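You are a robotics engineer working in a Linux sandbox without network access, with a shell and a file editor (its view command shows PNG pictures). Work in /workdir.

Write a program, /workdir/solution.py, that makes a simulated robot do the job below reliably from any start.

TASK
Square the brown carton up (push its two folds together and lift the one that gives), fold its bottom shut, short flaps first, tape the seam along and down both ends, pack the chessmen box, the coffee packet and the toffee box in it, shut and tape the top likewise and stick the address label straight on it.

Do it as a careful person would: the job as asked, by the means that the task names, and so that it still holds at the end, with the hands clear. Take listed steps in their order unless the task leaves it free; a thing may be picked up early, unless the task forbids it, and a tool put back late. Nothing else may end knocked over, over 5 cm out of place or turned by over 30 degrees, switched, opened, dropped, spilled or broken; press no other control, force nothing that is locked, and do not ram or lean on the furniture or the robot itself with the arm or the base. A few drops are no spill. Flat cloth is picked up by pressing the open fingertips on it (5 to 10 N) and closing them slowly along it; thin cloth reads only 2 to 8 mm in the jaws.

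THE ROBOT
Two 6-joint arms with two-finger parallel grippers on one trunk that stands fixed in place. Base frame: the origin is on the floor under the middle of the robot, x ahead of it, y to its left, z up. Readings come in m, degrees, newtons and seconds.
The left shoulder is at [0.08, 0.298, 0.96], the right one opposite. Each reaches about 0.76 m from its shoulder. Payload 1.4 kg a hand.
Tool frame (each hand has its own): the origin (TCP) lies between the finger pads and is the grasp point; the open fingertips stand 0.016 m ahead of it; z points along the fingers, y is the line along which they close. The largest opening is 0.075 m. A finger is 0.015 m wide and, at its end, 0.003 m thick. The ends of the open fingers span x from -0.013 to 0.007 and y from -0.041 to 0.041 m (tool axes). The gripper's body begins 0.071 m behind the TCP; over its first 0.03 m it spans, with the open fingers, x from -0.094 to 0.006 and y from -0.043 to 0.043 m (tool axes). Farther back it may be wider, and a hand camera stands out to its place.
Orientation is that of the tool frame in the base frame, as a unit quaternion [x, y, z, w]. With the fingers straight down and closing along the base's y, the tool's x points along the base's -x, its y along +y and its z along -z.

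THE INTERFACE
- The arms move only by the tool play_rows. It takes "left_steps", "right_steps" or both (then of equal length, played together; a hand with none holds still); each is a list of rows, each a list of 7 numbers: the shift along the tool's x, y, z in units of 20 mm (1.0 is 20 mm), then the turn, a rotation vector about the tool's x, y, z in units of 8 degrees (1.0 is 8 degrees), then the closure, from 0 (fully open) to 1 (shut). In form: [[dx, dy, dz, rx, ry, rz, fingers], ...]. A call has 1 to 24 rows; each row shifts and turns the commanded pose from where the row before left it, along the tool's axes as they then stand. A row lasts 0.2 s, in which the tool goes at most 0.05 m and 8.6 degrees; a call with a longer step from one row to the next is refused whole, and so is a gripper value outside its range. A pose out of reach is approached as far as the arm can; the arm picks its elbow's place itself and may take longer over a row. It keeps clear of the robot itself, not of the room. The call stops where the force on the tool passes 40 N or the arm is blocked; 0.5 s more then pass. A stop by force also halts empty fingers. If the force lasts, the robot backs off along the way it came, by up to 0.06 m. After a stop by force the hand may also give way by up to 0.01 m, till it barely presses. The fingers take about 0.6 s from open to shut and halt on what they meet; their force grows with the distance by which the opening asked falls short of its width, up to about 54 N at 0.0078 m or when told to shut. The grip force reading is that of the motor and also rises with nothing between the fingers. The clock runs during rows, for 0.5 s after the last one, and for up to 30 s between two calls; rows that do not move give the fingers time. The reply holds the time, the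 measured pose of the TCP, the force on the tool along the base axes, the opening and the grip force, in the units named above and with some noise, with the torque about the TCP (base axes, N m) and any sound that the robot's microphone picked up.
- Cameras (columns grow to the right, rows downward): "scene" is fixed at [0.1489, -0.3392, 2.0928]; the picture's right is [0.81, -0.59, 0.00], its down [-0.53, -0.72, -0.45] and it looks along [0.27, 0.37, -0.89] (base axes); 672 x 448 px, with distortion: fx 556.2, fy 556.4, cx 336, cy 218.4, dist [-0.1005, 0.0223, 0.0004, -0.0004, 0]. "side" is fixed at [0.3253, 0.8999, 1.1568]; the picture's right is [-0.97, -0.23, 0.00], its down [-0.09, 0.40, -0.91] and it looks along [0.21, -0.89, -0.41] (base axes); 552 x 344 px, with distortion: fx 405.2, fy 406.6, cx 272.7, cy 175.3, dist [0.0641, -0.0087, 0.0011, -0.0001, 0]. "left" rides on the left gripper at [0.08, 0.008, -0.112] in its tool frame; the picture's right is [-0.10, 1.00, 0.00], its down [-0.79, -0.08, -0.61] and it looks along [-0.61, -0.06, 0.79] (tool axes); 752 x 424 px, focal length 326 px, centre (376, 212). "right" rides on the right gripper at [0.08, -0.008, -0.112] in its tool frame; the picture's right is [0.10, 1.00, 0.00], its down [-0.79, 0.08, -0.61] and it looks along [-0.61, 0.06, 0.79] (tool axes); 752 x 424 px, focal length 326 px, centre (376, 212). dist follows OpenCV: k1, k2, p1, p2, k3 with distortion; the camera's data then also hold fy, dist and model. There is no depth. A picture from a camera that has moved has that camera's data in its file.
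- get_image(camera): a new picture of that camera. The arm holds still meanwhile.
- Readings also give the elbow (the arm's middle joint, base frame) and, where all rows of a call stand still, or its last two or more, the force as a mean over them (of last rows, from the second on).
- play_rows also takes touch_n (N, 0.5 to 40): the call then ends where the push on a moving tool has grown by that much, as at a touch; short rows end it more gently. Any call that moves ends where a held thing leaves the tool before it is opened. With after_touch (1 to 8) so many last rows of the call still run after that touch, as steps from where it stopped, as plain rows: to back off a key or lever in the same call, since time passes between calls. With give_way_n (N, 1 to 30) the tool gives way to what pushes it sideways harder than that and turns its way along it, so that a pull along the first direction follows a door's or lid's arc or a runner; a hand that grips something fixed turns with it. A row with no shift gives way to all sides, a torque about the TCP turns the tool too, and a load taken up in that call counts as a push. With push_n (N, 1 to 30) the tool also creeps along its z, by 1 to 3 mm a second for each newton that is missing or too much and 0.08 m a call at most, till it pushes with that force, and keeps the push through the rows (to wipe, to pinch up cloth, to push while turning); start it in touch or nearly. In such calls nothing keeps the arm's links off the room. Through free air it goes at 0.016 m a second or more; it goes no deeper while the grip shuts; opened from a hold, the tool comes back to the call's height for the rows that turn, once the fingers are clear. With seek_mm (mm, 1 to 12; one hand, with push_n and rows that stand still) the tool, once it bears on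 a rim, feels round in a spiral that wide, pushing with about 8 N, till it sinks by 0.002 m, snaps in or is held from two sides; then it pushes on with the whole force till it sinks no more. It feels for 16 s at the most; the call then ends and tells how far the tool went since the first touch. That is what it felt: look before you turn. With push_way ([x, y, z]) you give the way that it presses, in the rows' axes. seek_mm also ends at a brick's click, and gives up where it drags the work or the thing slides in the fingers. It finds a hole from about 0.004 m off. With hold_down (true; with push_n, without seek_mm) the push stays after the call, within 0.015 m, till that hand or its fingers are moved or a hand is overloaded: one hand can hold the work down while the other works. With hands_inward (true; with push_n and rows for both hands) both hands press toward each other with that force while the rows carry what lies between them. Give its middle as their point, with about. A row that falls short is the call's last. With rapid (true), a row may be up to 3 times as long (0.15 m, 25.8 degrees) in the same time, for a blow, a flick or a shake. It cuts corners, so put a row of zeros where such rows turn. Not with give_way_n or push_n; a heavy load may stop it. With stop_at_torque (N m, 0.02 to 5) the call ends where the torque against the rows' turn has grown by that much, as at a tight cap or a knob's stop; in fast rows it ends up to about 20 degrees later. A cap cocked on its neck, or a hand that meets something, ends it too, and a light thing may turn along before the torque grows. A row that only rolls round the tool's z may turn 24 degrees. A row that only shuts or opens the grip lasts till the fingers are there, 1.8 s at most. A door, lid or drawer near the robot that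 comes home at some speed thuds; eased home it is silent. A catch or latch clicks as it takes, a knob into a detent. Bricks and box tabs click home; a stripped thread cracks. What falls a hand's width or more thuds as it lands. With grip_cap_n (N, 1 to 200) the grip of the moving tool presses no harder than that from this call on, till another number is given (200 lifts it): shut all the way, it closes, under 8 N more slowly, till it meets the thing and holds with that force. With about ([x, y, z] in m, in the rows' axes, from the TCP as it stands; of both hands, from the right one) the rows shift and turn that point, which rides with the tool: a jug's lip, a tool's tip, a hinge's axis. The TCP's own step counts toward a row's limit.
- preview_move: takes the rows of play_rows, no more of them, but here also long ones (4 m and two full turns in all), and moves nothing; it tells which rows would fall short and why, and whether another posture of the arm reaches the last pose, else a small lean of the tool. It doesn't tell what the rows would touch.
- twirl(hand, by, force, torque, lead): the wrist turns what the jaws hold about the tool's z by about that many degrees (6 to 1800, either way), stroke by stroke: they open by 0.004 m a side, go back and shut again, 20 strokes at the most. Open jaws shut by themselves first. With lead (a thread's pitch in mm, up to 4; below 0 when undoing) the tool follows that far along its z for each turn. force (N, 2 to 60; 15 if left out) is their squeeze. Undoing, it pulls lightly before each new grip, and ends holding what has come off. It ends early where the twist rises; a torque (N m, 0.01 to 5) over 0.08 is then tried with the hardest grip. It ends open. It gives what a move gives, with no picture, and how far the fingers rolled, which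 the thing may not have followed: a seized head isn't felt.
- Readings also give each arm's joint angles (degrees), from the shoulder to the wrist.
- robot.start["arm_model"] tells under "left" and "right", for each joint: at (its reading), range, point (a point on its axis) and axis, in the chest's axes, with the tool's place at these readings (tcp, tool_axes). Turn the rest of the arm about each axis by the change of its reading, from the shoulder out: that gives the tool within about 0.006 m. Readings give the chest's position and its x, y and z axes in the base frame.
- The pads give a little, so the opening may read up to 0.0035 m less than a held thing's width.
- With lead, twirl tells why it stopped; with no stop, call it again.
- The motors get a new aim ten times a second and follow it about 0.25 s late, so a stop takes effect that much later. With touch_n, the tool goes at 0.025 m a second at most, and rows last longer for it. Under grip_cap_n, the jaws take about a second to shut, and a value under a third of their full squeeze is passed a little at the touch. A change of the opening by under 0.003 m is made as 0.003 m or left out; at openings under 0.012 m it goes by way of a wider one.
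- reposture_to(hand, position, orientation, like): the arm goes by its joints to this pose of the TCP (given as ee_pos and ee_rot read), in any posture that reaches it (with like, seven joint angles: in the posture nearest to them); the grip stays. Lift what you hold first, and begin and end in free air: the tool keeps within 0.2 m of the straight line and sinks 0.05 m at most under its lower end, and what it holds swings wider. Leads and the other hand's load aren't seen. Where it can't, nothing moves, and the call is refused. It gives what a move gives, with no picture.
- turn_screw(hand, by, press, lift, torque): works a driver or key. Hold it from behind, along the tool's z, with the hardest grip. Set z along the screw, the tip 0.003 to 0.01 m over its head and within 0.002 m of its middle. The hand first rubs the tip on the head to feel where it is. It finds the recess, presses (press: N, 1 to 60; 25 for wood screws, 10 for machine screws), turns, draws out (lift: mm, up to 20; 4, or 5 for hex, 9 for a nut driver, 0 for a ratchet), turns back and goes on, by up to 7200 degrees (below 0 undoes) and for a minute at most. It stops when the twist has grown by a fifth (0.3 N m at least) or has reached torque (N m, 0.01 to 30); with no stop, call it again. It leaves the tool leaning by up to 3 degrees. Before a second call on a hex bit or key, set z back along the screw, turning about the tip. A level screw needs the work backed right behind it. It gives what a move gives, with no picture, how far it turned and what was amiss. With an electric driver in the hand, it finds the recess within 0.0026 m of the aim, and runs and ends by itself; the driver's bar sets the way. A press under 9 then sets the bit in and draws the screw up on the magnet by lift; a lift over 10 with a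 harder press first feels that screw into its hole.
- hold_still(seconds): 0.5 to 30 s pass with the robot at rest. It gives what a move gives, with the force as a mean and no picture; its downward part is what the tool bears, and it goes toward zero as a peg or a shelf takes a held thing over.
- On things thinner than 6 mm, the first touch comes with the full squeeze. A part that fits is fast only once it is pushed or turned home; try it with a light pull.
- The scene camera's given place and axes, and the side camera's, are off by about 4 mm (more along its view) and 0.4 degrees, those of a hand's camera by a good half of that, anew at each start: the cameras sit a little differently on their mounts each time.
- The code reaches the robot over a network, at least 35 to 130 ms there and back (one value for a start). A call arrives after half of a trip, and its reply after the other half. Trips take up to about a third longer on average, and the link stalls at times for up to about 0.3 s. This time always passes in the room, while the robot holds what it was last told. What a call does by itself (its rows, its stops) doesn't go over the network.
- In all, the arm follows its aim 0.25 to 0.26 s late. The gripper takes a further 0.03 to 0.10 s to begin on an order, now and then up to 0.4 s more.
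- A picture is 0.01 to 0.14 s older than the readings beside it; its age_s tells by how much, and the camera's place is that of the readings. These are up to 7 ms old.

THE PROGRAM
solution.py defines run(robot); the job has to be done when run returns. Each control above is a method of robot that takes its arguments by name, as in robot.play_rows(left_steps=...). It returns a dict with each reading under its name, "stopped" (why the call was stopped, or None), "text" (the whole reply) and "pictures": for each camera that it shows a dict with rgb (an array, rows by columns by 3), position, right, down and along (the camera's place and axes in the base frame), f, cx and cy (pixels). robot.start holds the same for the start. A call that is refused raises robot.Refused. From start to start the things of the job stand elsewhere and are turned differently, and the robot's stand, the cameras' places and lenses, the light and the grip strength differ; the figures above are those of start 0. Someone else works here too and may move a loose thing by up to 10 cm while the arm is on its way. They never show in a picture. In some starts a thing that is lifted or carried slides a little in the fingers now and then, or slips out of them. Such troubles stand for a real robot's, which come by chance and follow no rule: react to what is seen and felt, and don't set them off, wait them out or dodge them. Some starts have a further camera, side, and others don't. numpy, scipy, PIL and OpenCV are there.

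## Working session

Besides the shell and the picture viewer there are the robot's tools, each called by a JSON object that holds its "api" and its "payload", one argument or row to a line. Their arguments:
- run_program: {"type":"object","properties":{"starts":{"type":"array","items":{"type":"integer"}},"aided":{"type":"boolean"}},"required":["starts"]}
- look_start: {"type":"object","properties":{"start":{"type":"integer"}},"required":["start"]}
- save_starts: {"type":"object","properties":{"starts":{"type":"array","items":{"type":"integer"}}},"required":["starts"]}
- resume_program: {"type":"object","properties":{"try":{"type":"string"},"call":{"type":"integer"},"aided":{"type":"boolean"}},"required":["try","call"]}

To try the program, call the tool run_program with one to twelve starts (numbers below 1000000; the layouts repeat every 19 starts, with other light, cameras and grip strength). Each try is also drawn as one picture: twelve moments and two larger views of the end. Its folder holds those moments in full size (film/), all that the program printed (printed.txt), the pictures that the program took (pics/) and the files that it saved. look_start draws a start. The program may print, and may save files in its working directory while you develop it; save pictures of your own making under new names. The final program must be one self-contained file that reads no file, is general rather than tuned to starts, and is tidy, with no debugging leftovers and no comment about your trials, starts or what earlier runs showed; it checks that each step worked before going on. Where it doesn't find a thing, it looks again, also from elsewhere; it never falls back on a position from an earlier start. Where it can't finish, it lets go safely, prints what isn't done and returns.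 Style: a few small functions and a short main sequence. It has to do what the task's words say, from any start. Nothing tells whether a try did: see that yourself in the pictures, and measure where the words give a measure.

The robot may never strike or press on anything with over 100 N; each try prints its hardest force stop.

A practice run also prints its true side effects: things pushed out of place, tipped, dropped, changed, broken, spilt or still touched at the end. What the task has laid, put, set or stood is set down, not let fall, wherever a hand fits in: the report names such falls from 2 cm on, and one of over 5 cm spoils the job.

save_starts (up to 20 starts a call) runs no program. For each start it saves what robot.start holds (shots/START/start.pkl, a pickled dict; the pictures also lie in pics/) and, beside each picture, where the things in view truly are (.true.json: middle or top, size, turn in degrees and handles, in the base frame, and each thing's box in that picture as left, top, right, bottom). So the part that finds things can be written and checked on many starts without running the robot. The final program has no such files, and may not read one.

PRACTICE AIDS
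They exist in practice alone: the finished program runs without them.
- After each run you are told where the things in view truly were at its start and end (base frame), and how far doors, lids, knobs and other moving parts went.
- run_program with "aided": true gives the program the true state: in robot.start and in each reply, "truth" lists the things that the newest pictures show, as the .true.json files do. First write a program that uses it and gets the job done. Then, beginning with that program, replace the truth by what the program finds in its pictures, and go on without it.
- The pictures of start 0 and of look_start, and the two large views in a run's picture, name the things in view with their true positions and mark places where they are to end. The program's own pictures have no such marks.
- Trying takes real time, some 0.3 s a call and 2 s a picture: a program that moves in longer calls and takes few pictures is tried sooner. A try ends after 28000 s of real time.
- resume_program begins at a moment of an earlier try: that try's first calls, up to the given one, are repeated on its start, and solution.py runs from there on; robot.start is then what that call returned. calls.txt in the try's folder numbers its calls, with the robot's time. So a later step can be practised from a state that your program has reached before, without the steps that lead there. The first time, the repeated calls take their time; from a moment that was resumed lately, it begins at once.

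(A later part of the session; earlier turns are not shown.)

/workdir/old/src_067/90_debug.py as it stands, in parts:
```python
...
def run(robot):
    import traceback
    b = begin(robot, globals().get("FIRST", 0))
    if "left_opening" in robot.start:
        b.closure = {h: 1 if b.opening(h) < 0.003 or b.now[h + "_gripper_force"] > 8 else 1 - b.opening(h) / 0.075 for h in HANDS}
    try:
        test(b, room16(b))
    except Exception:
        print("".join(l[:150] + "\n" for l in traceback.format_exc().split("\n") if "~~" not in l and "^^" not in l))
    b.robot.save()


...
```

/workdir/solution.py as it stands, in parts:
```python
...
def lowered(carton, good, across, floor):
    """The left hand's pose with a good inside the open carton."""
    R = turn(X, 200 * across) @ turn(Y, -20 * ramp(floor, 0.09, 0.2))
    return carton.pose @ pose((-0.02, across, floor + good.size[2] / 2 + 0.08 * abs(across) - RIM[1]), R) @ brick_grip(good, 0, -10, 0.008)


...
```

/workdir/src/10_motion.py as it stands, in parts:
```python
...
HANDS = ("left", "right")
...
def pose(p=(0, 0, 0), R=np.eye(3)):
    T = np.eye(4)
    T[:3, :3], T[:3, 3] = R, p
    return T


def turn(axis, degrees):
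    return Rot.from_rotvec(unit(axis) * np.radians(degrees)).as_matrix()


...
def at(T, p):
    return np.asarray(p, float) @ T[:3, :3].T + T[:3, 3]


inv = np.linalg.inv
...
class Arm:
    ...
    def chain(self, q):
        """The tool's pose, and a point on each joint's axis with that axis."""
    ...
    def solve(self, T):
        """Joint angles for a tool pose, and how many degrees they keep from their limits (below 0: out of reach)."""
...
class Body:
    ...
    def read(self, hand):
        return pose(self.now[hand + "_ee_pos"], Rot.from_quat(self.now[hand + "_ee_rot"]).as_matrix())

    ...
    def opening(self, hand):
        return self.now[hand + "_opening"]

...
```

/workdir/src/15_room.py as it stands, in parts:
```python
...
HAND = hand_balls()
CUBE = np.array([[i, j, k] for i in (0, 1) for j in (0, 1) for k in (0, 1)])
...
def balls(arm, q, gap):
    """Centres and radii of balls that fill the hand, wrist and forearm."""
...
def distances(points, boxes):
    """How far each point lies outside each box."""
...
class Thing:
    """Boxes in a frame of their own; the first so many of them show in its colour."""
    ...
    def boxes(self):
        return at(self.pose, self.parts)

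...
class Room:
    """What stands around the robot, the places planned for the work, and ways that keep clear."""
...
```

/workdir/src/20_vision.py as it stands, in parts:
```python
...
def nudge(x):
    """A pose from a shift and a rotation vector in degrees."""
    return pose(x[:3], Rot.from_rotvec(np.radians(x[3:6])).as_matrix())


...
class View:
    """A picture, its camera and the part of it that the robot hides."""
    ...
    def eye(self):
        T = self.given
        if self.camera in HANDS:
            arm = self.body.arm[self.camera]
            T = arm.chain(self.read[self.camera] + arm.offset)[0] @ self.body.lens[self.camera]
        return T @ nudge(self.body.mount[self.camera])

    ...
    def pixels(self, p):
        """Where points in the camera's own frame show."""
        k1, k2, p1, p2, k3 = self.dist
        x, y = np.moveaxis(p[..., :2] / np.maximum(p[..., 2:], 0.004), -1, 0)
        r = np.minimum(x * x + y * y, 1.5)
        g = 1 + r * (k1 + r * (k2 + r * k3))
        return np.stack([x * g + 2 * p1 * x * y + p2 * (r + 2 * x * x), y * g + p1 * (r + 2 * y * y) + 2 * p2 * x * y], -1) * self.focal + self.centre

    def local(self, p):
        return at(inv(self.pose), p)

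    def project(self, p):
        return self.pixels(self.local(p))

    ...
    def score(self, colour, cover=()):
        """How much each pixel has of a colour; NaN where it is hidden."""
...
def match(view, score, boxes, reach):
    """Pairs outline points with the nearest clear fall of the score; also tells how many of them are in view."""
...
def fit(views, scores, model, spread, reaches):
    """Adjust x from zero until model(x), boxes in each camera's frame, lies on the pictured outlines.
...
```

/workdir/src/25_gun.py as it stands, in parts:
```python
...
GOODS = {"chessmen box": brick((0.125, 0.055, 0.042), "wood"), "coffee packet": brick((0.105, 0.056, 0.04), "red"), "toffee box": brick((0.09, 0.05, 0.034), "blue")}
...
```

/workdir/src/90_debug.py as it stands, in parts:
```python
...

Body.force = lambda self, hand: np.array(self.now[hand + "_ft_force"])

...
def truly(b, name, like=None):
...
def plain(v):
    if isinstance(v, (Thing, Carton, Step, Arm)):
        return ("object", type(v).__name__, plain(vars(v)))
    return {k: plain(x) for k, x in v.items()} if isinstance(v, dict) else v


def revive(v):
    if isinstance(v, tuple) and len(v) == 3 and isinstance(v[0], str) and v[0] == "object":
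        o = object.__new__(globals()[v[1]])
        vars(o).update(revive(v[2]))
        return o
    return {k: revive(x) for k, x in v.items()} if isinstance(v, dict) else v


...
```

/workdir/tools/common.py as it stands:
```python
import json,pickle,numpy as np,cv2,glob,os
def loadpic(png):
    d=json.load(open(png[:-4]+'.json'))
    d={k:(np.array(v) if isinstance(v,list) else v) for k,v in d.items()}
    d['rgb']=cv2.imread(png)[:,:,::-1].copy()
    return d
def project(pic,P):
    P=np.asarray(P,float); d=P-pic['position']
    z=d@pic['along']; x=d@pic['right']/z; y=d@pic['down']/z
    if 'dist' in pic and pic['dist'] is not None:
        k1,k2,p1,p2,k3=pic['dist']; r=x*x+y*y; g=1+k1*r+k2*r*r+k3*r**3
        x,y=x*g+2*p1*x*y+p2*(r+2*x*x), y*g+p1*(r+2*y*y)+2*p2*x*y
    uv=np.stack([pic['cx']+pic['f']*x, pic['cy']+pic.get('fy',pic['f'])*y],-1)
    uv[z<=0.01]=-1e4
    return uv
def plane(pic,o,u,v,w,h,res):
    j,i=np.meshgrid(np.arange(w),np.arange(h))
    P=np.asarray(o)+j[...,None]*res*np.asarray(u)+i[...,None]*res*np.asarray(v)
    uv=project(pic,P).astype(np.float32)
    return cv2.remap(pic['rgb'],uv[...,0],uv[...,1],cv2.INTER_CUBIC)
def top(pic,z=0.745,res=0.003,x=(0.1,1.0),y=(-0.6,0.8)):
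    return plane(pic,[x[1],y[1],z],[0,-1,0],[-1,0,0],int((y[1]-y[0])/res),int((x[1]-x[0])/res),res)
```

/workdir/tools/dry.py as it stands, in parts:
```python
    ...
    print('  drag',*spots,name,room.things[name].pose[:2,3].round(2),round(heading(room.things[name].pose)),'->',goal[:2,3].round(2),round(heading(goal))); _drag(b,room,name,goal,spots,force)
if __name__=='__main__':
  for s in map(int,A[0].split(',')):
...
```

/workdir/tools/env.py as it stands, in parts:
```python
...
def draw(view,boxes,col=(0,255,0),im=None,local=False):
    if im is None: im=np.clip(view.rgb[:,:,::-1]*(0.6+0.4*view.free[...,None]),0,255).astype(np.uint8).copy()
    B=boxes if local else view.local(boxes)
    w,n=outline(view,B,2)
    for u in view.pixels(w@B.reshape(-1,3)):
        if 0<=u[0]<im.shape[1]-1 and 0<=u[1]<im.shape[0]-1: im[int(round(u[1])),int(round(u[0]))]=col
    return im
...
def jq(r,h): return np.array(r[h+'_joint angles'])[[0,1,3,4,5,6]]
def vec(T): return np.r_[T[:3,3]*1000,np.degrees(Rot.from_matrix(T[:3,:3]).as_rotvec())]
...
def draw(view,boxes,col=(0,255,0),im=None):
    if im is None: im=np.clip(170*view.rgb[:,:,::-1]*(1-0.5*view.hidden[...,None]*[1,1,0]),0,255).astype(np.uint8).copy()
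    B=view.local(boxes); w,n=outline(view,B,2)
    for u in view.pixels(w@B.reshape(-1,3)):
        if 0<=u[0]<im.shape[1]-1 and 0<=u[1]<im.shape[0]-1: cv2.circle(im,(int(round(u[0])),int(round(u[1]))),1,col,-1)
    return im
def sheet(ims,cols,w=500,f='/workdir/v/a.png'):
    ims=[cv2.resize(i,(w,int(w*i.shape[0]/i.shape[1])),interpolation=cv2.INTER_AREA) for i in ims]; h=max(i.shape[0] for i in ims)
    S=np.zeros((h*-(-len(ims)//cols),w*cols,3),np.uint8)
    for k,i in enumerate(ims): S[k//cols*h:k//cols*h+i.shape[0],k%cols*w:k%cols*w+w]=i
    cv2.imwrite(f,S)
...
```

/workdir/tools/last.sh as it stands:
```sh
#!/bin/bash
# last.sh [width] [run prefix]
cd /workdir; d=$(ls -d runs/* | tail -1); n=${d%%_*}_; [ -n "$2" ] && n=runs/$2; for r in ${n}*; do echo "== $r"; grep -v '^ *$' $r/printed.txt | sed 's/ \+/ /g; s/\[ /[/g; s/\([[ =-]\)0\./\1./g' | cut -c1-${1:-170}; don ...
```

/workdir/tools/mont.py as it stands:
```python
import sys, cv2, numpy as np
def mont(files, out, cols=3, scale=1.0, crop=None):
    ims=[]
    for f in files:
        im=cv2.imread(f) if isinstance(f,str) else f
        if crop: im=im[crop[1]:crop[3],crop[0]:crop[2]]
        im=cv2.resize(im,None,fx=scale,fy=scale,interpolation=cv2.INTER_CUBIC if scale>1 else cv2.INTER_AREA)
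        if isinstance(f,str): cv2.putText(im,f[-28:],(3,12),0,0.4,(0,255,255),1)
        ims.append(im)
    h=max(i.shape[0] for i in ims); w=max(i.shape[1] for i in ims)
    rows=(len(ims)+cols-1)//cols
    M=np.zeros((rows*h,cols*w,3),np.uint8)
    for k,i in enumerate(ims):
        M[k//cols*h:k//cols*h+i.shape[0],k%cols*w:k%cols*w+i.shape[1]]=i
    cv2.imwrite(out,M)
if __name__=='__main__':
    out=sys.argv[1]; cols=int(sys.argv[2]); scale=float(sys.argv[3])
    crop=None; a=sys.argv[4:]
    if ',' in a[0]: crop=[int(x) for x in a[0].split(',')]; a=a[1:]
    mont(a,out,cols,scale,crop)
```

```bash
cd /workdir; tools/last.sh 170
```

```text
== runs/074_start16
== 6 stand it on its bottom #232 t=448 cpu=0
 see #239 carton met=.79/2 [.441 .091 .819] yaw=-64.7 z=.00 a=90 un=[91 90 90 90] ov=[1 1 2 2] err=[-2 -3 0] -.6 a0
 see #244 carton met=.93/1 [.441 .092 .82 ] yaw=-64.6 z=.01 a=90 un=[91 90 90 90] ov=[1 1 2 2] err=[-2 -2 1] -.4 a0
 stood #251 [.402 .113 .795] yaw=47.7 z=1.00 a=90 un=[90 90 90 90] ov=[0 1 1 0] | r [1 0 -1] 0d F=[0 1 1] o=2.5 
 see #257 carton met=.78/1 [.401 .111 .794] yaw=46.7 z=1.00 a=90 un=[90 90 91 90] ov=[2 2 1 1] err=[-1 -2 1] -1.0 a0
== 7 pack the chessmen box #257 t=476 cpu=3
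 see #264 carton met=.78/2 [.401 .111 .793] yaw=48.2 z=1.00 a=90 un=[90 90 90 90] ov=[2 2 2 0] err=[-1 -2 0] .6 a-0
 bring right 0 [.401 .111 .793] yaw=48.2 z=1.00 a=90 un=[90 90 90 90] ov=[2 2 2 0] -> [.38 .24] (1.0, .04)
 see #270 carton met=.82/1 [.401 .111 .794] yaw=46.9 z=1.00 a=90 un=[90 90 91 90] ov=[2 2 1 0] err=[-1 -1 1] -.7 a-0
 held #272 [.402 .114 .793] yaw=47.0 z=1.00 a=90 un=[90 90 90 90] ov=[2 1 1 0] | r [1 1 -1] 0d F=[-2 -1 0] o=2.5 
 see #279 carton met=.71/1 [.382 .248 .794] yaw=47.5 z=1.00 a=89 un=[90 90 91 90] ov=[3 1 2 0] err=[-2 0 1] -.1 a-0
 gripped #287 | r [1 0 0] 0d F=[-5 -1 0] o=54.7 
 put #290 | r [2 2 3] 0d F=[2 2 1] o=54.7 
Trouble: the chessmen box has moved
 at pack/stow/pick/confirm/require #302 [74.9, 74.9] p, riprip, ripripsnap, ripsnap
 see #310 carton met=.77/2 [.381 .248 .794] yaw=47.9 z=1.00 a=89 un=[91 90 89 90] ov=[3 1 2 0] err=[-2 -1 1] .3 a-0
 gripped #317 | l [-1 0 -2] 0d F=[-1 -1 0] o=54.7 
 see #323 carton met=.76/1 [.381 .247 .794] yaw=48.2 z=1.00 a=89 un=[91 90 90 90] ov=[3 1 2 0] err=[-2 -1 1] .6 a-0
 down #325 [.385 .251 .798] yaw=49.5 z=1.00 a=90 un=[90 90 90 90] ov=[1 1 1 0] | l [27 -2 1] 6d F=[-1 0 10] o=54.7 
== 8 pack the coffee packet #327 t=563 cpu=10
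 see #334 carton met=.70/2 [.379 .253 .794] yaw=50.3 z=1.00 a=89 un=[87 90 85 90] ov=[3 0 2 -1] err=[-1 -1 1] .5 a-0
 see #334 toffee met=.57/3 [.642 -.153 .756] yaw=-35 err=[-2 -1 -1] -4.2
 gripped #341 | r [2 0 1] 0d F=[-6 -1 1] o=55.4 
 put #344 | r [4 2 2] 1d F=[1 0 1] o=55.4 
 gripped #358 | l [-1 -1 -2] 0d F=[1 -3 0] o=55.4 
 see #365 carton met=.79/1 [.379 .252 .794] yaw=50.4 z=1.00 a=89 un=[89 90 84 90] ov=[2 0 2 -1] err=[-1 -1 1] .6 a-0
 down #367 [.387 .25 .795] yaw=49.5 z=1.00 a=90 un=[90 90 90 90] ov=[1 -1 1 0] | l [5 -2 5] 1d F=[-4 0 7] o=55.4 
== 9 pack the toffee box #369 t=622 cpu=14
 see #376 carton met=.74/2 [.389 .245 .794] yaw=50.5 z=1.00 a=89 un=[89 90 83 90] ov=[3 -1 2 -1] err=[-2 -1 1] .3 a-0
 gripped #383 | r [2 1 0] 0d F=[4 2 0] o=49.0 
 put #386 | r [5 2 3] 1d F=[-1 -1 1] o=49.0 
 gripped #400 | l [-2 -1 -2] 0d F=[1 -3 1] o=49.0 
 see #407 carton met=.83/1 [.389 .245 .794] yaw=50.6 z=1.00 a=89 un=[91 90 85 90] ov=[2 -1 2 -1] err=[-2 -1 1] .4 a-0
 down #409 [.39 .246 .793] yaw=50.2 z=1.00 a=90 un=[90 90 90 90] ov=[1 -1 1 0] | l [-1 -2 0] 1d F=[0 -1 0] o=49.0 
== 10 shut and tape the top #411 t=680 cpu=17
 see #418 carton met=.72/2 [.389 .246 .794] yaw=50.5 z=1.00 a=89 un=[89 90 85 90] ov=[3 -1 2 -1] err=[-2 0 1] .3 a-0
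 bring right 0 [.389 .246 .794] yaw=50.5 z=1.00 a=89 un=[89 90 85 90] ov=[3 -1 2 -1] -> [.4 .11] (1.0, .04)
 see #424 carton met=.62/3 [.389 .245 .793] yaw=49.4 z=1.00 a=89 un=[89 90 87 90] ov=[3 -1 1 -1] err=[-1 -1 0] -.8 a-0
 held #426 [.39 .246 .793] yaw=50.2 z=1.00 a=90 un=[90 90 90 90] ov=[3 -1 1 0] | r [2 0 0] 0d F=[-2 -4 0] o=2.9 
 see #433 carton met=.54/3 [.398 .105 .799] yaw=46.9 z=1.00 a=89 un=[89 90 85 90] ov=[3 -1 2 -1] err=[0 0 6] -1.0 a-0
 see #439 carton met=.50/3 [.398 .104 .799] yaw=46.3 z=1.00 a=89 un=[89 90 85 90] ov=[2 -1 2 -1] err=[0 -1 6] -1.7 a-0
 held #441 [.399 .106 .793] yaw=47.3 z=1.00 a=90 un=[90 90 90 90] ov=[3 -1 1 0] | r [0 -1 -1] 1d F=[1 0 3] o=2.9 
 flap 1 #450 [.398 .109 .793] yaw=47.2 z=1.00 a=90 un=[90 90 90 90] ov=[-10 140 1 0] | l [5 -5 0] 2d F=[-2 -4 2] o=.0 | r [1 0 0] 1d F=[-4 0 0] o=2.5 
 flap 3 #454 [.402 .109 .793] yaw=45.6 z=1.00 a=90 un=[90 90 90 90] ov=[0 85 1 96] | l [-1 -2 -1] 1d F=[-1 0 4] o=.0 | r [2 0 0] 0d F=[-1 0 -1] o=2.5 
 astride #458 [.404 .113 .793] yaw=46.6 z=1.00 a=90 un=[90 90 90 90] ov=[0 85 1 87] | l [-1 -1 -2] 1d F=[-1 0 0] o=.0 | r [3 0 3] 1d F=[-5 -5 15] o=27.7 
 flap 2 #459 [.405 .113 .792] yaw=46.7 z=1.00 a=90 un=[90 90 90 90] ov=[1 90 90 90] | l [-4 3 -6] 1d F=[0 -1 8] o=.0 | r [3 0 2] 1d F=[-2 -2 10] o=27.4 
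 again #462 [.405 .114 .792] yaw=46.7 z=1.00 a=90 un=[90 90 90 90] ov=[1 90 90 90] | l [-8 2 -12] 2d F=[0 0 15] o=.0 | r [3 0 1] 1d F=[-2 -2 10] o=27.7 
 shut #471 [.405 .114 .792] yaw=46.6 z=1.00 a=90 un=[90 90 90 90] ov=[90 90 90 90] | l [0 0 -3] 0d F=[-1 1 -2] o=.0 | r [-1 -6 -15] 2d F=[0 0 19] o=74.9 
 gripped #479 | l [-1 -1 -1] 0d F=[-1 0 1] o=22.0 | r [-1 -6 -15] 2d F=[0 1 19] o=74.9 
 see #486 carton met=.55/3 [.403 .112 .799] yaw=48.1 z=1.00 a=89 un=[89 90 82 90] ov=[90 90 90 90] err=[-2 -2 8] 1.5 a-0
 roller #487 [-117 5 -52] [-3 3 -4] true -126 -2 -51 s85 c[3 0 -8] o=22.0 rip
 roller #488 [-117 6 -17] [-3 0 -7] true -127 -1 -16 s85 c[3 0 -8] o=22.0 snap, rip, rip
 roller #489 [-111 3 12] [-1 0 -7] true -117 -2 12 s82 c[3 0 -8] o=22.0 
 roller #490 [-86 -1 13] [-1 0 -2] true -95 -7 15 s76 c[3 0 -8] o=22.0 
 roller #491 [-89 2 5] [1 0 12] true -94 -7 15 s76 c[3 0 -8] o=22.0 rip
 roller #494 [81 5 5] [-3 1 8] true 70 7 14 s48 c[3 0 -8] o=22.0 rip, rip
 roller #496 [98 2 6] [-6 3 1] true 85 3 15 s46 c[3 0 -8] o=22.0 rip
 roller #497 [145 2 -8] [-2 1 -3] true 135 3 -2 s51 c[3 0 -8] o=22.0 rip
 roller #498 [133 -1 -32] [7 0 -3] true 130 3 -27 s42 c[3 0 -8] o=22.0 rip
 roller #499 [132 0 -38] [7 -2 -1] true 129 3 -33 s41 c[3 0 -8] o=22.0 
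 roller #500 [132 0 -53] [4 1 -2] true 130 5 -48 s42 c[3 0 -8] o=22.0 rip
 roller #501 [133 -1 -53] [12 -3 -4] true 133 6 -48 s57 c[3 0 -8] o=22.0 snap, rip, snap, rip, snap, rip, snap, r
 roller #502 [169 1 -43] [-5 3 -4] true 161 6 -37 s56 c[3 0 -8] o=22.0 
 see #508 carton met=.62/9 [.405 .11 .798] yaw=47.7 z=1.00 a=89 un=[82 90 80 90] ov=[93 90 90 90] err=[0 -4 7] 1.2 a-0
== 11 stick the label on #508 t=862 cpu=26
 put #511 | l [-3 0 -1] 1d F=[-3 -2 1] o=22.0 
 see #520 carton met=.64/9 [.404 .111 .797] yaw=47.4 z=1.00 a=89 un=[83 90 80 90] ov=[95 90 90 91] err=[0 -3 6] .8 a-1
label -110 42 60
 see #526 label met=.66/1 [.354 -.269 .817] yaw=1 err=[-1 -14 2] .7
 pinched #528 [.405 .114 .791] yaw=46.7 z=1.00 a=90 un=[90 90 90 90] ov=[90 90 90 90] | l [-5 -3 5] 2d F=[3 -3 3] o=.0 | r [1 -1 -1] 0d F=[-1 1 0] o=74.9 
 see #536 label met=.06/0 [.369 .14 .922] yaw=55 err=[13 412 107] 37.4 tilt 1
 hangs [16. 18. -.] [.001 .002 .007]
Trouble: the label isn't in the fingers
 at address/stick_label/landing/require #536 [.0, 30.2] nap, rip, snap, rip, snap, rip
label -100 42 60
 see #548 label met=.56/3 [.356 -.284 .816] yaw=18 err=[0 -12 1] .5 tilt 1
Trouble: the label has moved
 at address/take_label/confirm/require #548 [29.9, 74.9] nap, rip, snap, rip, snap, rip
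Traceback (most recent call last):
 File "solution.py", line 1701, in attempt
 step(b, room)
 File "solution.py", line 1598, in address
 take_label(b, room, azimuth, pitch)
 File "solution.py", line 1538, in take_label
 hand = partial(pinch, confirm(b, room, "label").pose, azimuth, pitch)
 File "solution.py", line 946, in confirm
 require(effort(before.pose, room.things[name].pose) < .1, f"the {name} has moved")
 File "solution.py", line 21, in require
 raise Trouble(otherwise)
<run_path>.Trouble: the label has moved
During handling of the above exception, another exception occurred:
Traceback (most recent call last):
 File "solution.py", line 1861, in run
 test(b, room)
 File "solution.py", line 1875, in test
 work(b,room,6)
 File "solution.py", line 1712, in work
 if not attempt(b, room, step):
 File "solution.py", line 1705, in attempt
 troubled(b, room) # dbg
 File "solution.py", line 1780, in troubled
 raise RuntimeError("enough")
RuntimeError: enough
```

```bash
cd /workdir; cat tools/env.py; python3 - <<'P'
import pickle
L=pickle.load(open('runs/074_start16/log.pkl','rb'))
last=None
for r in L:
    for t in r.get('truth') or []:
        if 'chess' in t['name'] and 288<r['n']<328 and (t['centre'],t['yaw'],t['tilt'])!=last:
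            last=(t['centre'],t['yaw'],t['tilt']); print(r['n'],r['name'],last,r.get('left_ee_pos'))
P
ls runs/074_start16/pics/*.png | xargs -n1 basename | tail -24 | tr '\n' ' '; grep -n "^52[0-8]" runs/074_start16/calls.txt
```

```text
import sys,glob; sys.path.insert(0,'/workdir/tools')
from common import *
from mont import mont
for f in sorted(glob.glob('/workdir/src/*.py')): exec(compile(open(f).read(),f,'exec'))
class Fake:
    Refused=ValueError
    def __init__(s,n): s.start=pickle.load(open(f'/workdir/shots/{n}/start.pkl','rb'))
def truth0(s):
    T={}
    for c in ['scene','left','right','side']:
        for t in json.load(open(f'/workdir/shots/{s}/pics/000_{c}.true.json'))['things']: T[t['name']]=t
    return T
def line(im,pic,P,col=(0,255,0),closed=True,s=1):
    P=np.array(P); 
    if closed: P=np.vstack([P,P[:1]])
    for a,c in zip(P,P[1:]):
        uv=project(pic,np.linspace(a,c,12))
        for u,v in zip(uv,uv[1:]):
            if abs(u).max()<3000 and abs(v).max()<3000: cv2.line(im,tuple((((u+.5)*s-.5)*16).astype(int)),tuple((((v+.5)*s-.5)*16).astype(int)),col,1,cv2.LINE_AA,4)
def rect(t,z=None):
    T=pose(t['centre'],turn(Z,t['yaw'])); a,c,h=np.array(t['size'])/2
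    return at(T,[[a,c,h],[-a,c,h],[-a,-c,h],[a,-c,h]])
def draw(view,boxes,col=(0,255,0),im=None,local=False):
    if im is None: im=np.clip(view.rgb[:,:,::-1]*(0.6+0.4*view.free[...,None]),0,255).astype(np.uint8).copy()
    B=boxes if local else view.local(boxes)
    w,n=outline(view,B,2)
    for u in view.pixels(w@B.reshape(-1,3)):
        if 0<=u[0]<im.shape[1]-1 and 0<=u[1]<im.shape[0]-1: im[int(round(u[1])),int(round(u[0]))]=col
    return im
def rd(r,h): return pose(r[h+'_ee_pos'],Rot.from_quat(r[h+'_ee_rot']).as_matrix())
def jq(r,h): return np.array(r[h+'_joint angles'])[[0,1,3,4,5,6]]
def vec(T): return np.r_[T[:3,3]*1000,np.degrees(Rot.from_matrix(T[:3,:3]).as_rotvec())]
def flat0(s):
    T=truth0(s)
    return true_carton(T)[0]
def runpics(run,cam=None):
    """Views of a run's own pictures, hand cameras corrected by begin()'s offsets."""
    d=sorted(glob.glob(f'/workdir/runs/{run}*'))[0]; b=begin(Fake(16)); out=[]
    files=[f for f in sorted(glob.glob(d+'/pics/*.png'),key=lambda f:int(os.path.basename(f).split('_')[0])) if '/000_' not in f]
    L=pickle.load(open(d+'/log.pkl','rb')); files=files[-sum(r['name']=='get_image' for r in L):]
    for r in L:
        if 'left_ee_pos' in r: b.now=r
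        if r['name']=='get_image':
            f=files.pop(0); p=loadpic(f); c=r['args']['camera']
            if c in HANDS:
                T=b.tool(c)@inv(b.read(c))@View(p).given; p.update(position=T[:3,3],right=T[:3,0],down=T[:3,1],along=T[:3,2])
            p.update(file=f,cam=c,now=b.now,truth={t['name']:t for t in r.get('truth') or []})
            if cam in(None,c): out.append(p)
    return out
def startviews(s):
    b=Body(Fake(s)); b.picture=lambda c:b.now['pictures'][c]
    return b,[View(b,c) for c in b.mount]
def draw(view,boxes,col=(0,255,0),im=None):
    if im is None: im=np.clip(170*view.rgb[:,:,::-1]*(1-0.5*view.hidden[...,None]*[1,1,0]),0,255).astype(np.uint8).copy()
    B=view.local(boxes); w,n=outline(view,B,2)
    for u in view.pixels(w@B.reshape(-1,3)):
        if 0<=u[0]<im.shape[1]-1 and 0<=u[1]<im.shape[0]-1: cv2.circle(im,(int(round(u[0])),int(round(u[1]))),1,col,-1)
    return im
def sheet(ims,cols,w=500,f='/workdir/v/a.png'):
    ims=[cv2.resize(i,(w,int(w*i.shape[0]/i.shape[1])),interpolation=cv2.INTER_AREA) for i in ims]; h=max(i.shape[0] for i in ims)
    S=np.zeros((h*-(-len(ims)//cols),w*cols,3),np.uint8)
    for k,i in enumerate(ims): S[k//cols*h:k//cols*h+i.shape[0],k%cols*w:k%cols*w+w]=i
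    cv2.imwrite(f,S)
def true_things(T):
    out={}
    for n,m in MODELS.items():
        t=T.get(dict(gun='red tape gun',label='address label').get(n,n))
        if n=='carton': P,a,f=true_carton(T); out[n]=Carton(P,a,*f)
        elif t: out[n]=m.moved(pose(t['centre'],turn(Z,t['yaw']+90*(n=='label')))@pose((-0.093,-0.017,0) if n=='gun' else (0,0,0)))
    return out
def err(a,t):
    D=a.pose[:3,:3]@t.pose[:3,:3].T; return np.r_[(a.pose-t.pose)[:3,3]*1000,(np.degrees(np.arctan2(D[1,0],D[0,0]))+90)%180-90]
def runviews(d,b=None):
    """Views of a whole run's pictures."""
    d='/workdir/runs/'+d; s=int(d.split('start')[1]); b=b or Body(Fake(s%19)); out=[]; T=truth0(s%19)
    files=sorted(glob.glob(d+'/pics/*.png'),key=lambda f:int(os.path.basename(f).split('_')[0]))
    L=pickle.load(open(d+'/log.pkl','rb')); files=files[-sum(r['name']=='get_image' for r in L):]
    for r in L:
        if 'left_ee_pos' in r: b.now=r
        if r['name']=='get_image':
            f=files.pop(0); b.picture=lambda c:loadpic(f); out.append(View(b,r['args']['camera'])); out[-1].file=f
            T.update({t['name']:t for t in r.get('truth') or []})
    return b,out,T
def survey68(s):
    C=pickle.load(open('/workdir/v/cal68.pkl','rb'))[s]; b=Body(Fake(s))
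    for h in HANDS: b.arm[h].offset,b.arm[h].shift=C[0][h]
    b.mount=C[1]; b,V,T=runviews(f'068_start{s}',b); return b,V,T,Carton(C[2],2)
def world(s):
    b=Body(Fake(s)); C=pickle.load(open('/workdir/v/cal68.pkl','rb'))[s]; room=Room(b)
    for h in HANDS: b.arm[h].offset,b.arm[h].shift=C[0][h]
    W=pickle.load(open('/workdir/v/worlds.pkl','rb'))[s]
    room.things={n:Carton(P,2) if n=='carton' else MODELS[n].moved(P) if n in MODELS else Thing(P,p) for n,(P,p) in W.items()}
    room.things['chessmen box']=true_things(truth0(s))['chessmen box']
    room.things['feeder']=Thing(room.things['label'].pose,FEEDER)
    return b,room
def why(room,ways,skip=('carton','gun',*GOODS),gap=0.075):
    out=[]
    for h,P in ways.items():
        g=room.gauge(h,(*skip,*HANDS),gap); out.append(h[0]+': '+' '.join(f"{min(m,80-abs(q[4]-90)):.0f}/{min(99,g(q)*1000):.0f}" for q,m in map(room.body.arm[h].solve,P)))
    return ' | '.join(out)
289 play_rows ([0.418, -0.063, 0.785], 59.0, 0) [0.3075, 0.3499, 1.023]
290 play_rows ([0.418, -0.063, 0.761], 59.0, 0) [0.3075, 0.3499, 1.023]
298 play_rows ([0.36, -0.064, 0.761], 58.0, 0) [0.4249, -0.0577, 0.8258]
318 play_rows ([0.361, -0.065, 0.786], 58.0, 0) [0.3658, -0.0612, 0.7948]
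319 play_rows ([0.361, 0.226, 0.983], 48.0, 19) [0.3684, 0.233, 0.9924]
324 play_rows ([0.342, 0.249, 0.832], 48.0, 6) [0.3475, 0.258, 0.8367]
325 play_rows ([0.371, 0.251, 0.78], 49.0, 4) [0.3726, 0.2574, 0.7833]
326 play_rows ([0.371, 0.251, 0.772], 49.0, 3) [0.3747, 0.2582, 0.7818]
327 play_rows ([0.353, 0.256, 0.768], 48.0, 0) [0.3691, 0.2332, 0.9606]
550_scene.png 551_right.png 552_left.png 553_side.png 562_scene.png 563_right.png 564_left.png 565_side.png 568_scene.png 569_right.png 570_left.png 571_side.png 578_scene.png 579_right.png 580_left.png 581_side.png 584_scene.png 585_right.png 586_left.png 587_side.png 590_scene.png 591_right.png 592_left.png 593_side.png 520:520 882.4 s get_image
521:521 886.7 s play_rows
522:522 891.8 s play_rows
523:523 891.9 s get_image
524:524 892.0 s get_image
525:525 892.2 s get_image
526:526 892.3 s get_image
527:527 894.8 s play_rows
528:528 895.8 s play_rows
```

```bash
cd /workdir; cat >> tools/env.py <<'E'
def moment(run,n):
    """Body and room of a run after call n, the views of the look that ends there, and the truth."""
    d=sorted(glob.glob(f'/workdir/runs/{run}*'))[0]; st=revive(pickle.loads(pickle.load(open(d+'/states.pkl','rb'))[n]))
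    b=object.__new__(Body); vars(b).update(st['body']); room=Room(b); vars(room).update(st['room'])
    L=pickle.load(open(d+'/log.pkl','rb')); I=[r for r in L if r['name']=='get_image']
    files=sorted(glob.glob(d+'/pics/*.png'),key=lambda f:int(os.path.basename(f).split('_')[0]))[-len(I):]; V=[]; T={}
    for r in L:
        if r['n']>n: break
        if 'left_ee_pos' in r: b.now=r
        T.update({t['name']:t for t in r.get('truth') or []})
        V=V+[(r['args']['camera'],files[[i['n'] for i in I].index(r['n'])])] if r['name']=='get_image' else []
    views=[]
    for c,f in V: b.picture=lambda c:loadpic(f); views.append(View(b,c)); views[-1].file=f
    b.robot=type('R',(),dict(truth=list(T.values()),n=n)); return b,room,views,T
E
cat > /tmp/a.py <<'E'
exec(open('/workdir/tools/env.py').read())
b,room,V,T=moment('074',323); c=room.things['carton']; g=GOODS['chessmen box']
for across,floor in ((0,.075),(.034,.055),(.034,.02),(.034,0),(-.034,0)):
    q,m=b.arm['left'].solve(lowered(c,g,across,floor)); C,R=balls(b.arm['left'],q,0.062); D=distances(C,c.boxes())-R[:,None]
    print(across,floor,q.round(),[(int(i),int(D[i].argmin()),round(D[i].min()*1000)) for i in np.argsort(D.min(1))[:6]],len(HAND))
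b,room,V,T=moment('074',526); lab=room.things['label']; t=truly(b,'label'); print(T['label feeder'] if 'label feeder' in T else '', T['address label'])
ims=[draw(v,t.boxes(),(0,0,255),draw(v,lab.boxes())) for v in V]
for k,v in enumerate(V):
    u=v.project(lab.pose[:3,3]).astype(int); r=dict(scene=50,side=50,left=200,right=120)[v.camera]; P=np.pad(ims[k],((400,400),(400,400),(0,0))); ims[k]=P[u[1]+400-r:u[1]+400+r,u[0]+400-r:u[0]+400+r]
sheet([i for i in ims if i.size],4,400)
E
python3 /tmp/a.py
```

```text
0 0.075 [  2.  27. 102.  57.  82.  50.] [(0, 5, 12), (1, 5, 12), (2, 5, 13), (3, 5, 13), (77, 5, 18), (83, 5, 19)] 84
0.034 0.055 [  1.  28. 105.  58.  87.  49.] [(83, 8, -5), (82, 8, -5), (81, 8, -5), (80, 8, -4), (79, 8, -4), (78, 8, -4)] 84
0.034 0.02 [  1.  33. 108.  51.  87.  49.] [(84, 5, -6), (83, 8, -4), (82, 8, -4), (81, 8, -3), (80, 8, -3), (79, 8, -3)] 84
0.034 0 [  1.  35. 109.  47.  87.  49.] [(84, 5, -26), (83, 6, -4), (82, 6, -3), (81, 6, -3), (80, 6, -3), (79, 6, -2)] 84
-0.034 0 [  4.  36. 107.  38.  78.  51.] [(84, 2, -17), (77, 0, -4), (76, 0, -3), (75, 0, -3), (74, 0, -3), (73, 0, -2)] 84
{'name': 'label feeder', 'centre': [0.381, -0.255, 0.777], 'size': [0.12, 0.118, 0.075], 'yaw': -90.0, 'tilt': 0, 'foot_top_z': [0.74, 0.815]} {'name': 'address label', 'centre': [0.355, -0.255, 0.815], 'size': [0.076, 0.114, 0.0], 'yaw': -90.0, 'tilt': 0, 'foot_top_z': [0.814, 0.816]}
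```

View /workdir/v/a.png

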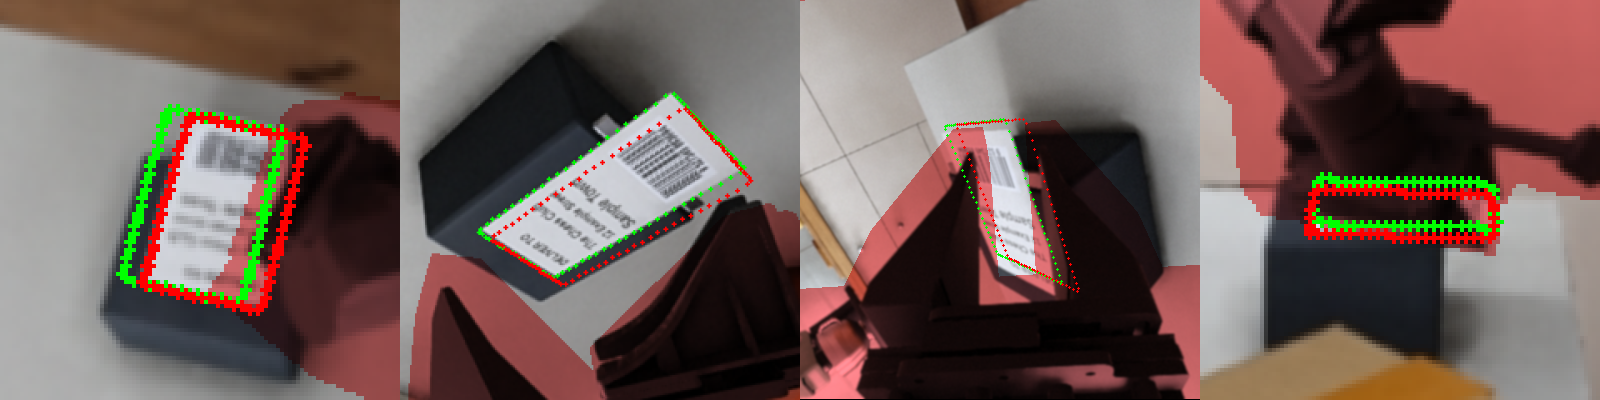

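```bash
cd /workdir; cat > /tmp/a.py <<'E'
exec(open('/workdir/tools/env.py').read())
ims=[]
for n in (520,526,542,548):
  b,room,V,T=moment('074',n); t=truly(b,'label'); f=T['label feeder']; F=Thing(pose(f['centre'],turn(Z,f['yaw'])),(CUBE-.5)*f['size']); c=truly(b,'carton')
  for v in V:
    if v.camera in HANDS and n!=542:
        print(n,v.camera,(v.read[v.camera]).round(),b.arm[v.camera].offset.round(1),(b.mount[v.camera]*[1e3,1e3,1e3,1,1,1]).round(1),json.load(open(v.file[:-3]+'json')).get('age_s'))
        ims.append(draw(v,c.boxes(),(255,0,0),draw(v,F.boxes(),(0,255,0),draw(v,t.boxes(),(0,0,255)))))
sheet(ims,2,752)
E
python3 /tmp/a.py
```

```text
520 right [ 14. -20. 104.  66.  66. -66.] [-0.9  0.1  0.4  0.7 -3.3 -1.5] [-1.1 -1.4 -1.2 -0.1 -0.  -0. ] 0.031
520 left [-19. -15. 109.  74.  64. -88.] [-0.8  0.1  0.3 -0.3 -3.5 -1.7] [ 1.4  0.2 -1.1  0.   0.   0. ] 0.055
526 right [-29.   9.  94.  65.  76. -56.] [-0.9  0.1  0.4  0.7 -3.3 -1.5] [-1.1 -1.4 -1.2 -0.1 -0.  -0. ] 0.044
526 left [51. 59. 63. 29. 54. 43.] [-0.8  0.1  0.3 -0.3 -3.5 -1.7] [ 1.4  0.2 -1.1  0.   0.   0. ] 0.044
548 right [-29.   9.  94.  65.  76. -57.] [-0.9  0.1  0.4  0.7 -3.3 -1.5] [-1.1 -1.4 -1.2 -0.1 -0.  -0. ] 0.032
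548 left [53. 53. 75. 14. 60. 57.] [-0.8  0.1  0.3 -0.3 -3.5 -1.7] [ 1.4  0.2 -1.1  0.   0.   0. ] 0.035
```

View /workdir/v/a.png

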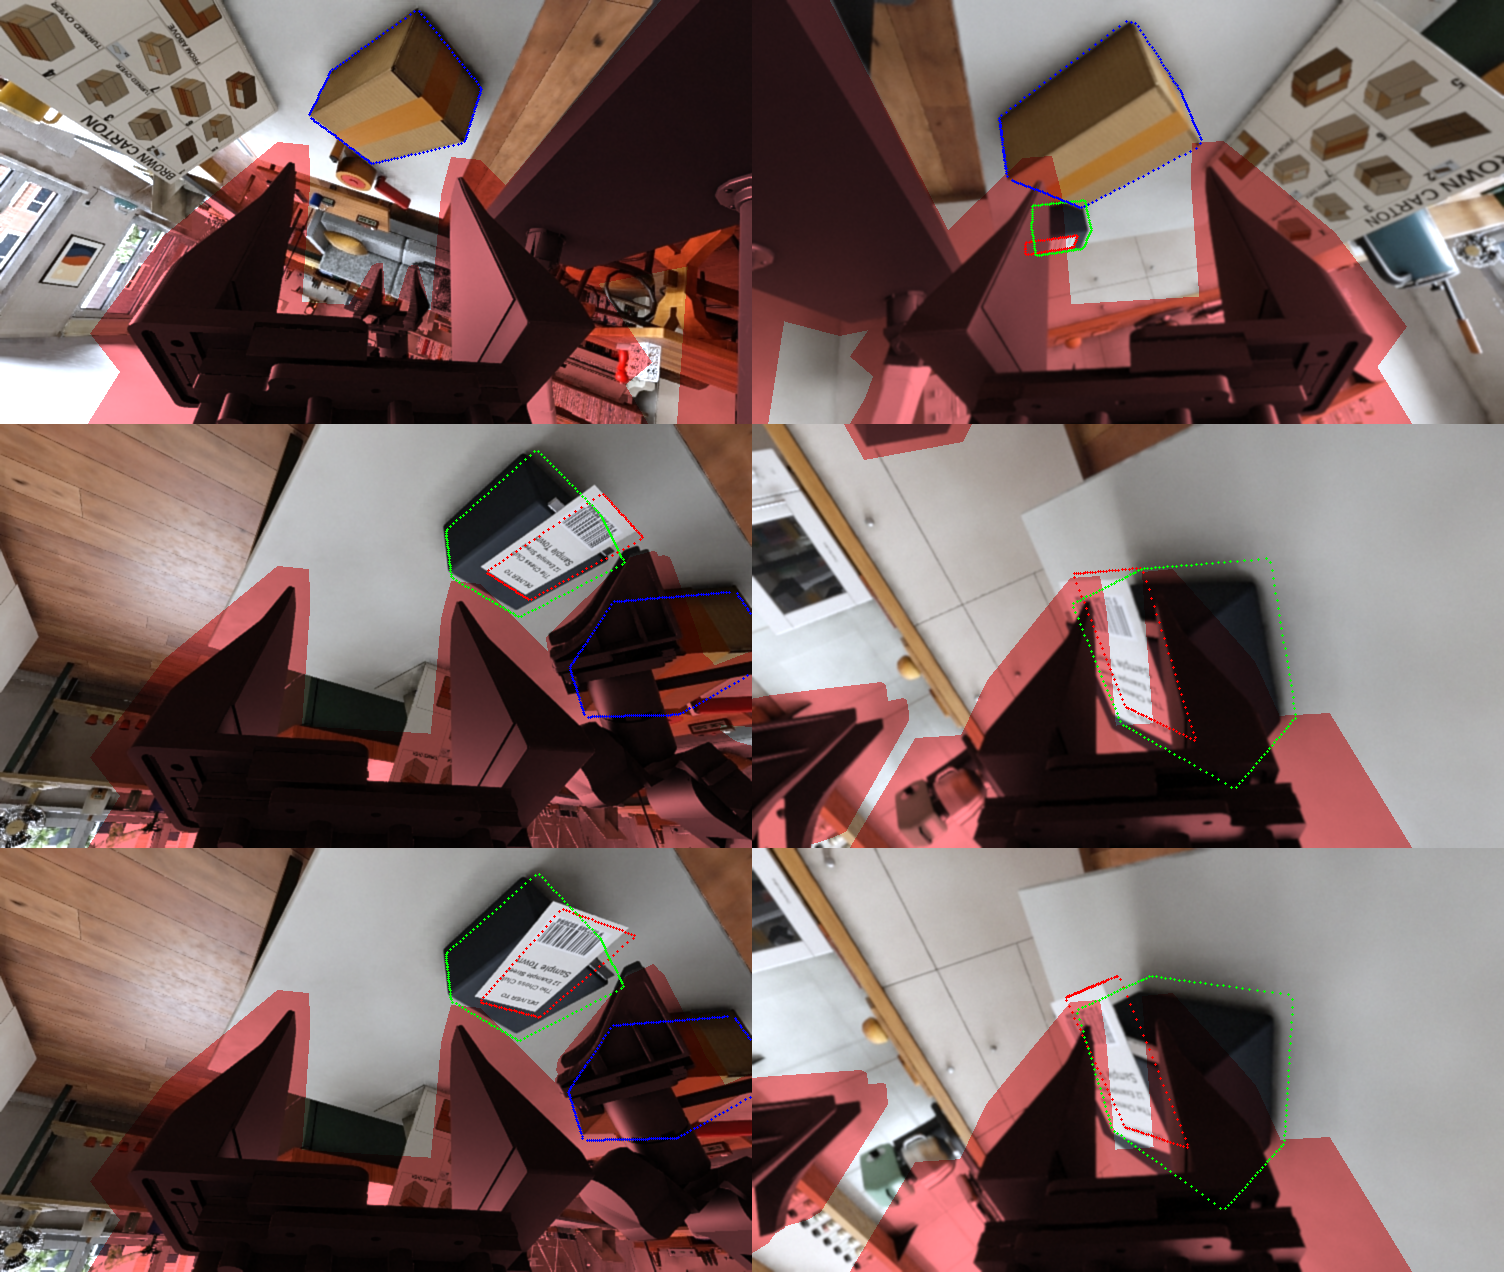

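```bash
cd /workdir; cat > tools/ident.py <<'E'
"""Per-view normal equations for the hand camera's true pose."""
exec(open('/workdir/tools/env.py').read())
def collect(run,cal):
    d=sorted(glob.glob(f'/workdir/runs/{run}*'))[0]; b=cal; out=[]
    L=pickle.load(open(d+'/log.pkl','rb')); I=[r for r in L if r['name']=='get_image']
    files=sorted(glob.glob(d+'/pics/*.png'),key=lambda f:int(os.path.basename(f).split('_')[0]))[-len(I):]; T={}
    for r in L:
        if 'left_ee_pos' in r: b.now=r
        if r['name']!='get_image': T={}
        T.update({t['name']:t for t in r.get('truth') or []})
        if r['name']!='get_image': continue
        f=files.pop(0); h=r['args']['camera']
        if h not in HANDS: continue
        q=jq(b.now,h)
        if any(o['h']==h and abs(o['q']-q).max()<2 for o in out) or np.linalg.norm(b.now[h+'_ft_force'])>12: continue
        b.picture=lambda c:loadpic(f); v=View(b,h); b.robot=type('R',(),dict(truth=list(T.values())))
        th=[t for t in (truly(b,n) for n in ('carton','label',*GOODS)) if t and not getattr(t,'tilt',0)]
        S=[v.score(t.colour,[x for o in th if o is not t and v.local(o.pose[:3,3])[2]<v.local(t.pose[:3,3])[2] for x in o.boxes()]) for t in th]
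        model=lambda x:[at(inv(v.pose@nudge(x)),t.boxes()) for t in th]
        x,met=fit([v]*len(th),S,model,np.repeat([0.008,1.2],3),(0.02,0.012,0.006,0.004,0.003))
        seen=[match(v,s,B,0.0025)[0] for s,B in zip(S,model(x))]
        res=lambda x:np.concatenate([((v.pixels(w@B.reshape(-1,3))-t)*n).sum(1) for B,(w,n,t,_) in zip(model(x),seen)])
        r0=res(x); J=np.column_stack([(res(x+e*1e-4)-r0)/1e-4 for e in np.eye(6)]); w=1/(1+(r0/1.0)**2)**2/6
        if len(r0)>40 and met>0.5:
            H=J.T*w@J; out.append(dict(h=h,q=v.read[h],cam=v.pose@nudge(x),H=H,g=J.T@(w*r0),n=r['n'],run=run,met=met,lens=b.lens[h],load=0.01<b.opening(h)<0.06 and b.now[h+'_gripper_force']>8))
    return out
if __name__=='__main__':
    b=moment('074',520)[0]; D=sum((collect(r,b) for r in ('069','070','074')),[])
    pickle.dump((plain(b.arm),D),open('/workdir/v/ident16.pkl','wb')); print(len(D))
E
cat > tools/ident2.py <<'E'
exec(open('/workdir/tools/env.py').read())
from scipy.optimize import least_squares
def gravity(arm,q):
    T,P,A=arm.chain(q); M=[(1,1.3,(P[1]+P[2])/2),(2,0.9,(P[2]+P[3])/2),(3,0.45,(P[3]+P[4])/2),(5,0.9,at(T,(-0.035,0,-0.11)))]
    return np.array([sum(np.cross(p-P[j],-9.81*m*Z)@A[j] for k,m,p in M if k>=j) for j in range(6)])
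TERMS=dict(offset=[.6,.6,.6,2.5,2.5,2.5],shift=[.01,.01,.01],mount=[.003]*3+[.25]*3,tilt=[.5,.5],sag=[1e-6,.3,.3,1,1,3],play=[1e-6,.3,.3,.7,.7,.7],length=[.003]*4,tool=[.003]*3+[.5]*3)
def camera(arm,d,P):
    q=d['q']+P['offset']; g=gravity(arm,q); q=q+P.get('sag',0)*g+P.get('play',0)*np.tanh(g/[1,.3,.3,.1,.1,.03])
    L=(arm.inset,arm.upper,arm.fore,arm.link); arm.inset,arm.upper,arm.fore,arm.link=np.array(L)+P.get('length',0); arm.shift=np.zeros(3); T=arm.chain(q)[0]; arm.inset,arm.upper,arm.fore,arm.link=L
    return pose(arm.base)@nudge(np.r_[P['shift'],P.get('tilt',[0,0]),0])@pose(-arm.base)@T@d['lens']@nudge(P['mount'])
def solve(arm,D,names,show=True):
    S=np.concatenate([TERMS[n] for n in names]); cut=np.cumsum([len(TERMS[n]) for n in names])[:-1]
    un=lambda x:dict(zip(names,np.split(x*S,cut)))
    for d in D:
        if 'U' not in d: H=d['H']+np.diag(np.repeat([0.05,8.],3)**-2); d['U']=np.linalg.cholesky(H).T; d['x0']=-np.linalg.solve(H,d['g'])
    def res(x):
        P=un(x); return np.r_[np.concatenate([d['U']@(vec(inv(d['cam'])@camera(arm,d,P))/[1e3,1e3,1e3,1,1,1]-d['x0']) for d in D]),x]
    r=least_squares(res,0*S,loss='cauchy',f_scale=2,max_nfev=25); P=un(r.x); e=np.linalg.norm(r.fun[:6*len(D)].reshape(-1,6),axis=1)
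    if show: print(f"cost {r.cost:.0f} med {np.median(e):.1f}",*[f"{n}={np.round(P[n]*np.where(np.array(TERMS[n])<0.02,1000,1),2 if n in('sag','play','tilt') else 1)}".replace('  ',' ').replace('  ',' ') for n in names if n!='mount'])
    return P,e
if __name__=='__main__':
  arms,D=pickle.load(open('/workdir/v/ident16.pkl','rb')); arms=revive(arms)
  for h in HANDS:
    E=[d for d in D if d['h']==h and not d['load']]; Q=np.array([d['q'] for d in E]); print(h,len(E),Q.min(0).round(),Q.max(0).round())
    for extra in ([],['tilt'],['sag'],['play'],['length'],['tilt','sag'],['tilt','sag','play']): solve(arms[h],E,['offset','shift','mount']+extra)
E
python3 tools/ident.py && python3 tools/ident2.py
```

```text
54
left 20 [ -42.  -47.   44.   -5.   32. -109.] [ 94.  64. 163.  77. 152. 101.]
cost 166 med 5.3 offset=[-1. 1.3 0.2 -1.1 -3.6 -1.5] shift=[2.2 5.3 5.2]
cost 106 med 5.0 offset=[-0.8 1.4 -0.2 -0.5 -3.5 -1.3] shift=[-0.3 4.9 -3.2] tilt=[ 0.26 -1.13]
cost 139 med 4.2 offset=[-0.9 -0.2 0.2 -0.4 -3.7 -1.6] shift=[ 3.8 5.2 -1.2] sag=[-0. 0.1 -0.01 0.55 -0.05 -8.26]
cost 153 med 5.0 offset=[-1.1 1.1 -0.4 -0.5 -3.7 -1.6] shift=[1.3 5.2 3.8] play=[ 0. 0.14 0.02 0.08 -0. -0.59]
cost 165 med 5.5 offset=[-1. 1.2 -0. -0.8 -3.6 -1.6] shift=[0.8 6.1 4.3] length=[ 1.7 1.2 -1.8 0. ]
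cost 93 med 3.4 offset=[-0.9 0.7 0.2 -0.1 -3.6 -1.4] shift=[-0. 4.4 -4.6] tilt=[ 0.29 -1.08] sag=[-0. 0.04 -0.1 0.22 0.26 -4.68]
cost 87 med 3.1 offset=[-0.9 0.7 0. -0.2 -3.6 -1.4] shift=[-0.1 4.3 -4.2] tilt=[ 0.34 -1.15] sag=[ 0. 0.04 -0.05 0.26 -0.5 -1. ] play=[ 0. 0.07 0. -0.02 0.26 -0.12]
right 34 [-29. -20.  14. -70.  41. -99.] [ 87.  84. 166.  77. 140. 103.]
cost 243 med 5.0 offset=[-1.2 0.1 0.4 1. -3.3 -1.5] shift=[ 5.8 -2.3 -2. ]
cost 196 med 3.7 offset=[-1.2 1. 0.2 0.8 -3.4 -1.3] shift=[ 3.1 -1.7 -1.3] tilt=[-0.25 -0.88]
cost 232 med 5.0 offset=[-1.2 -0.7 0.5 0.9 -3.3 -1.4] shift=[ 6.5 -2.3 -1.8] sag=[-0. 0.04 0.04 0.43 0.58 -2.21]
cost 240 med 5.1 offset=[-1.2 0. 0.4 1. -3.3 -1.5] shift=[ 5.8 -2.4 -1.5] play=[-0. -0. 0.08 0.05 0.05 -0.12]
cost 218 med 5.0 offset=[-1.1 0.4 -0. 1.2 -3.4 -1.4] shift=[ 6.9 -2.1 -4.4] length=[ 2.2 -1.5 -2.9 -2.8]
cost 176 med 3.6 offset=[-1.1 0.5 -0.2 0.7 -3.4 -1.1] shift=[ 2.8 -2.7 -1.6] tilt=[-0.19 -1.04] sag=[ 0. 0.04 0.1 0.43 0.61 -2.86]
cost 172 med 3.2 offset=[-1.1 0.2 0. 0.7 -3.5 -1. ] shift=[ 3.8 -2.9 -2.2] tilt=[-0.21 -1.02] sag=[0. 0.04 0.09 0.3 0.15 1.2 ] play=[ 0. 0.05 0.02 0.07 0.16 -0.27]
```

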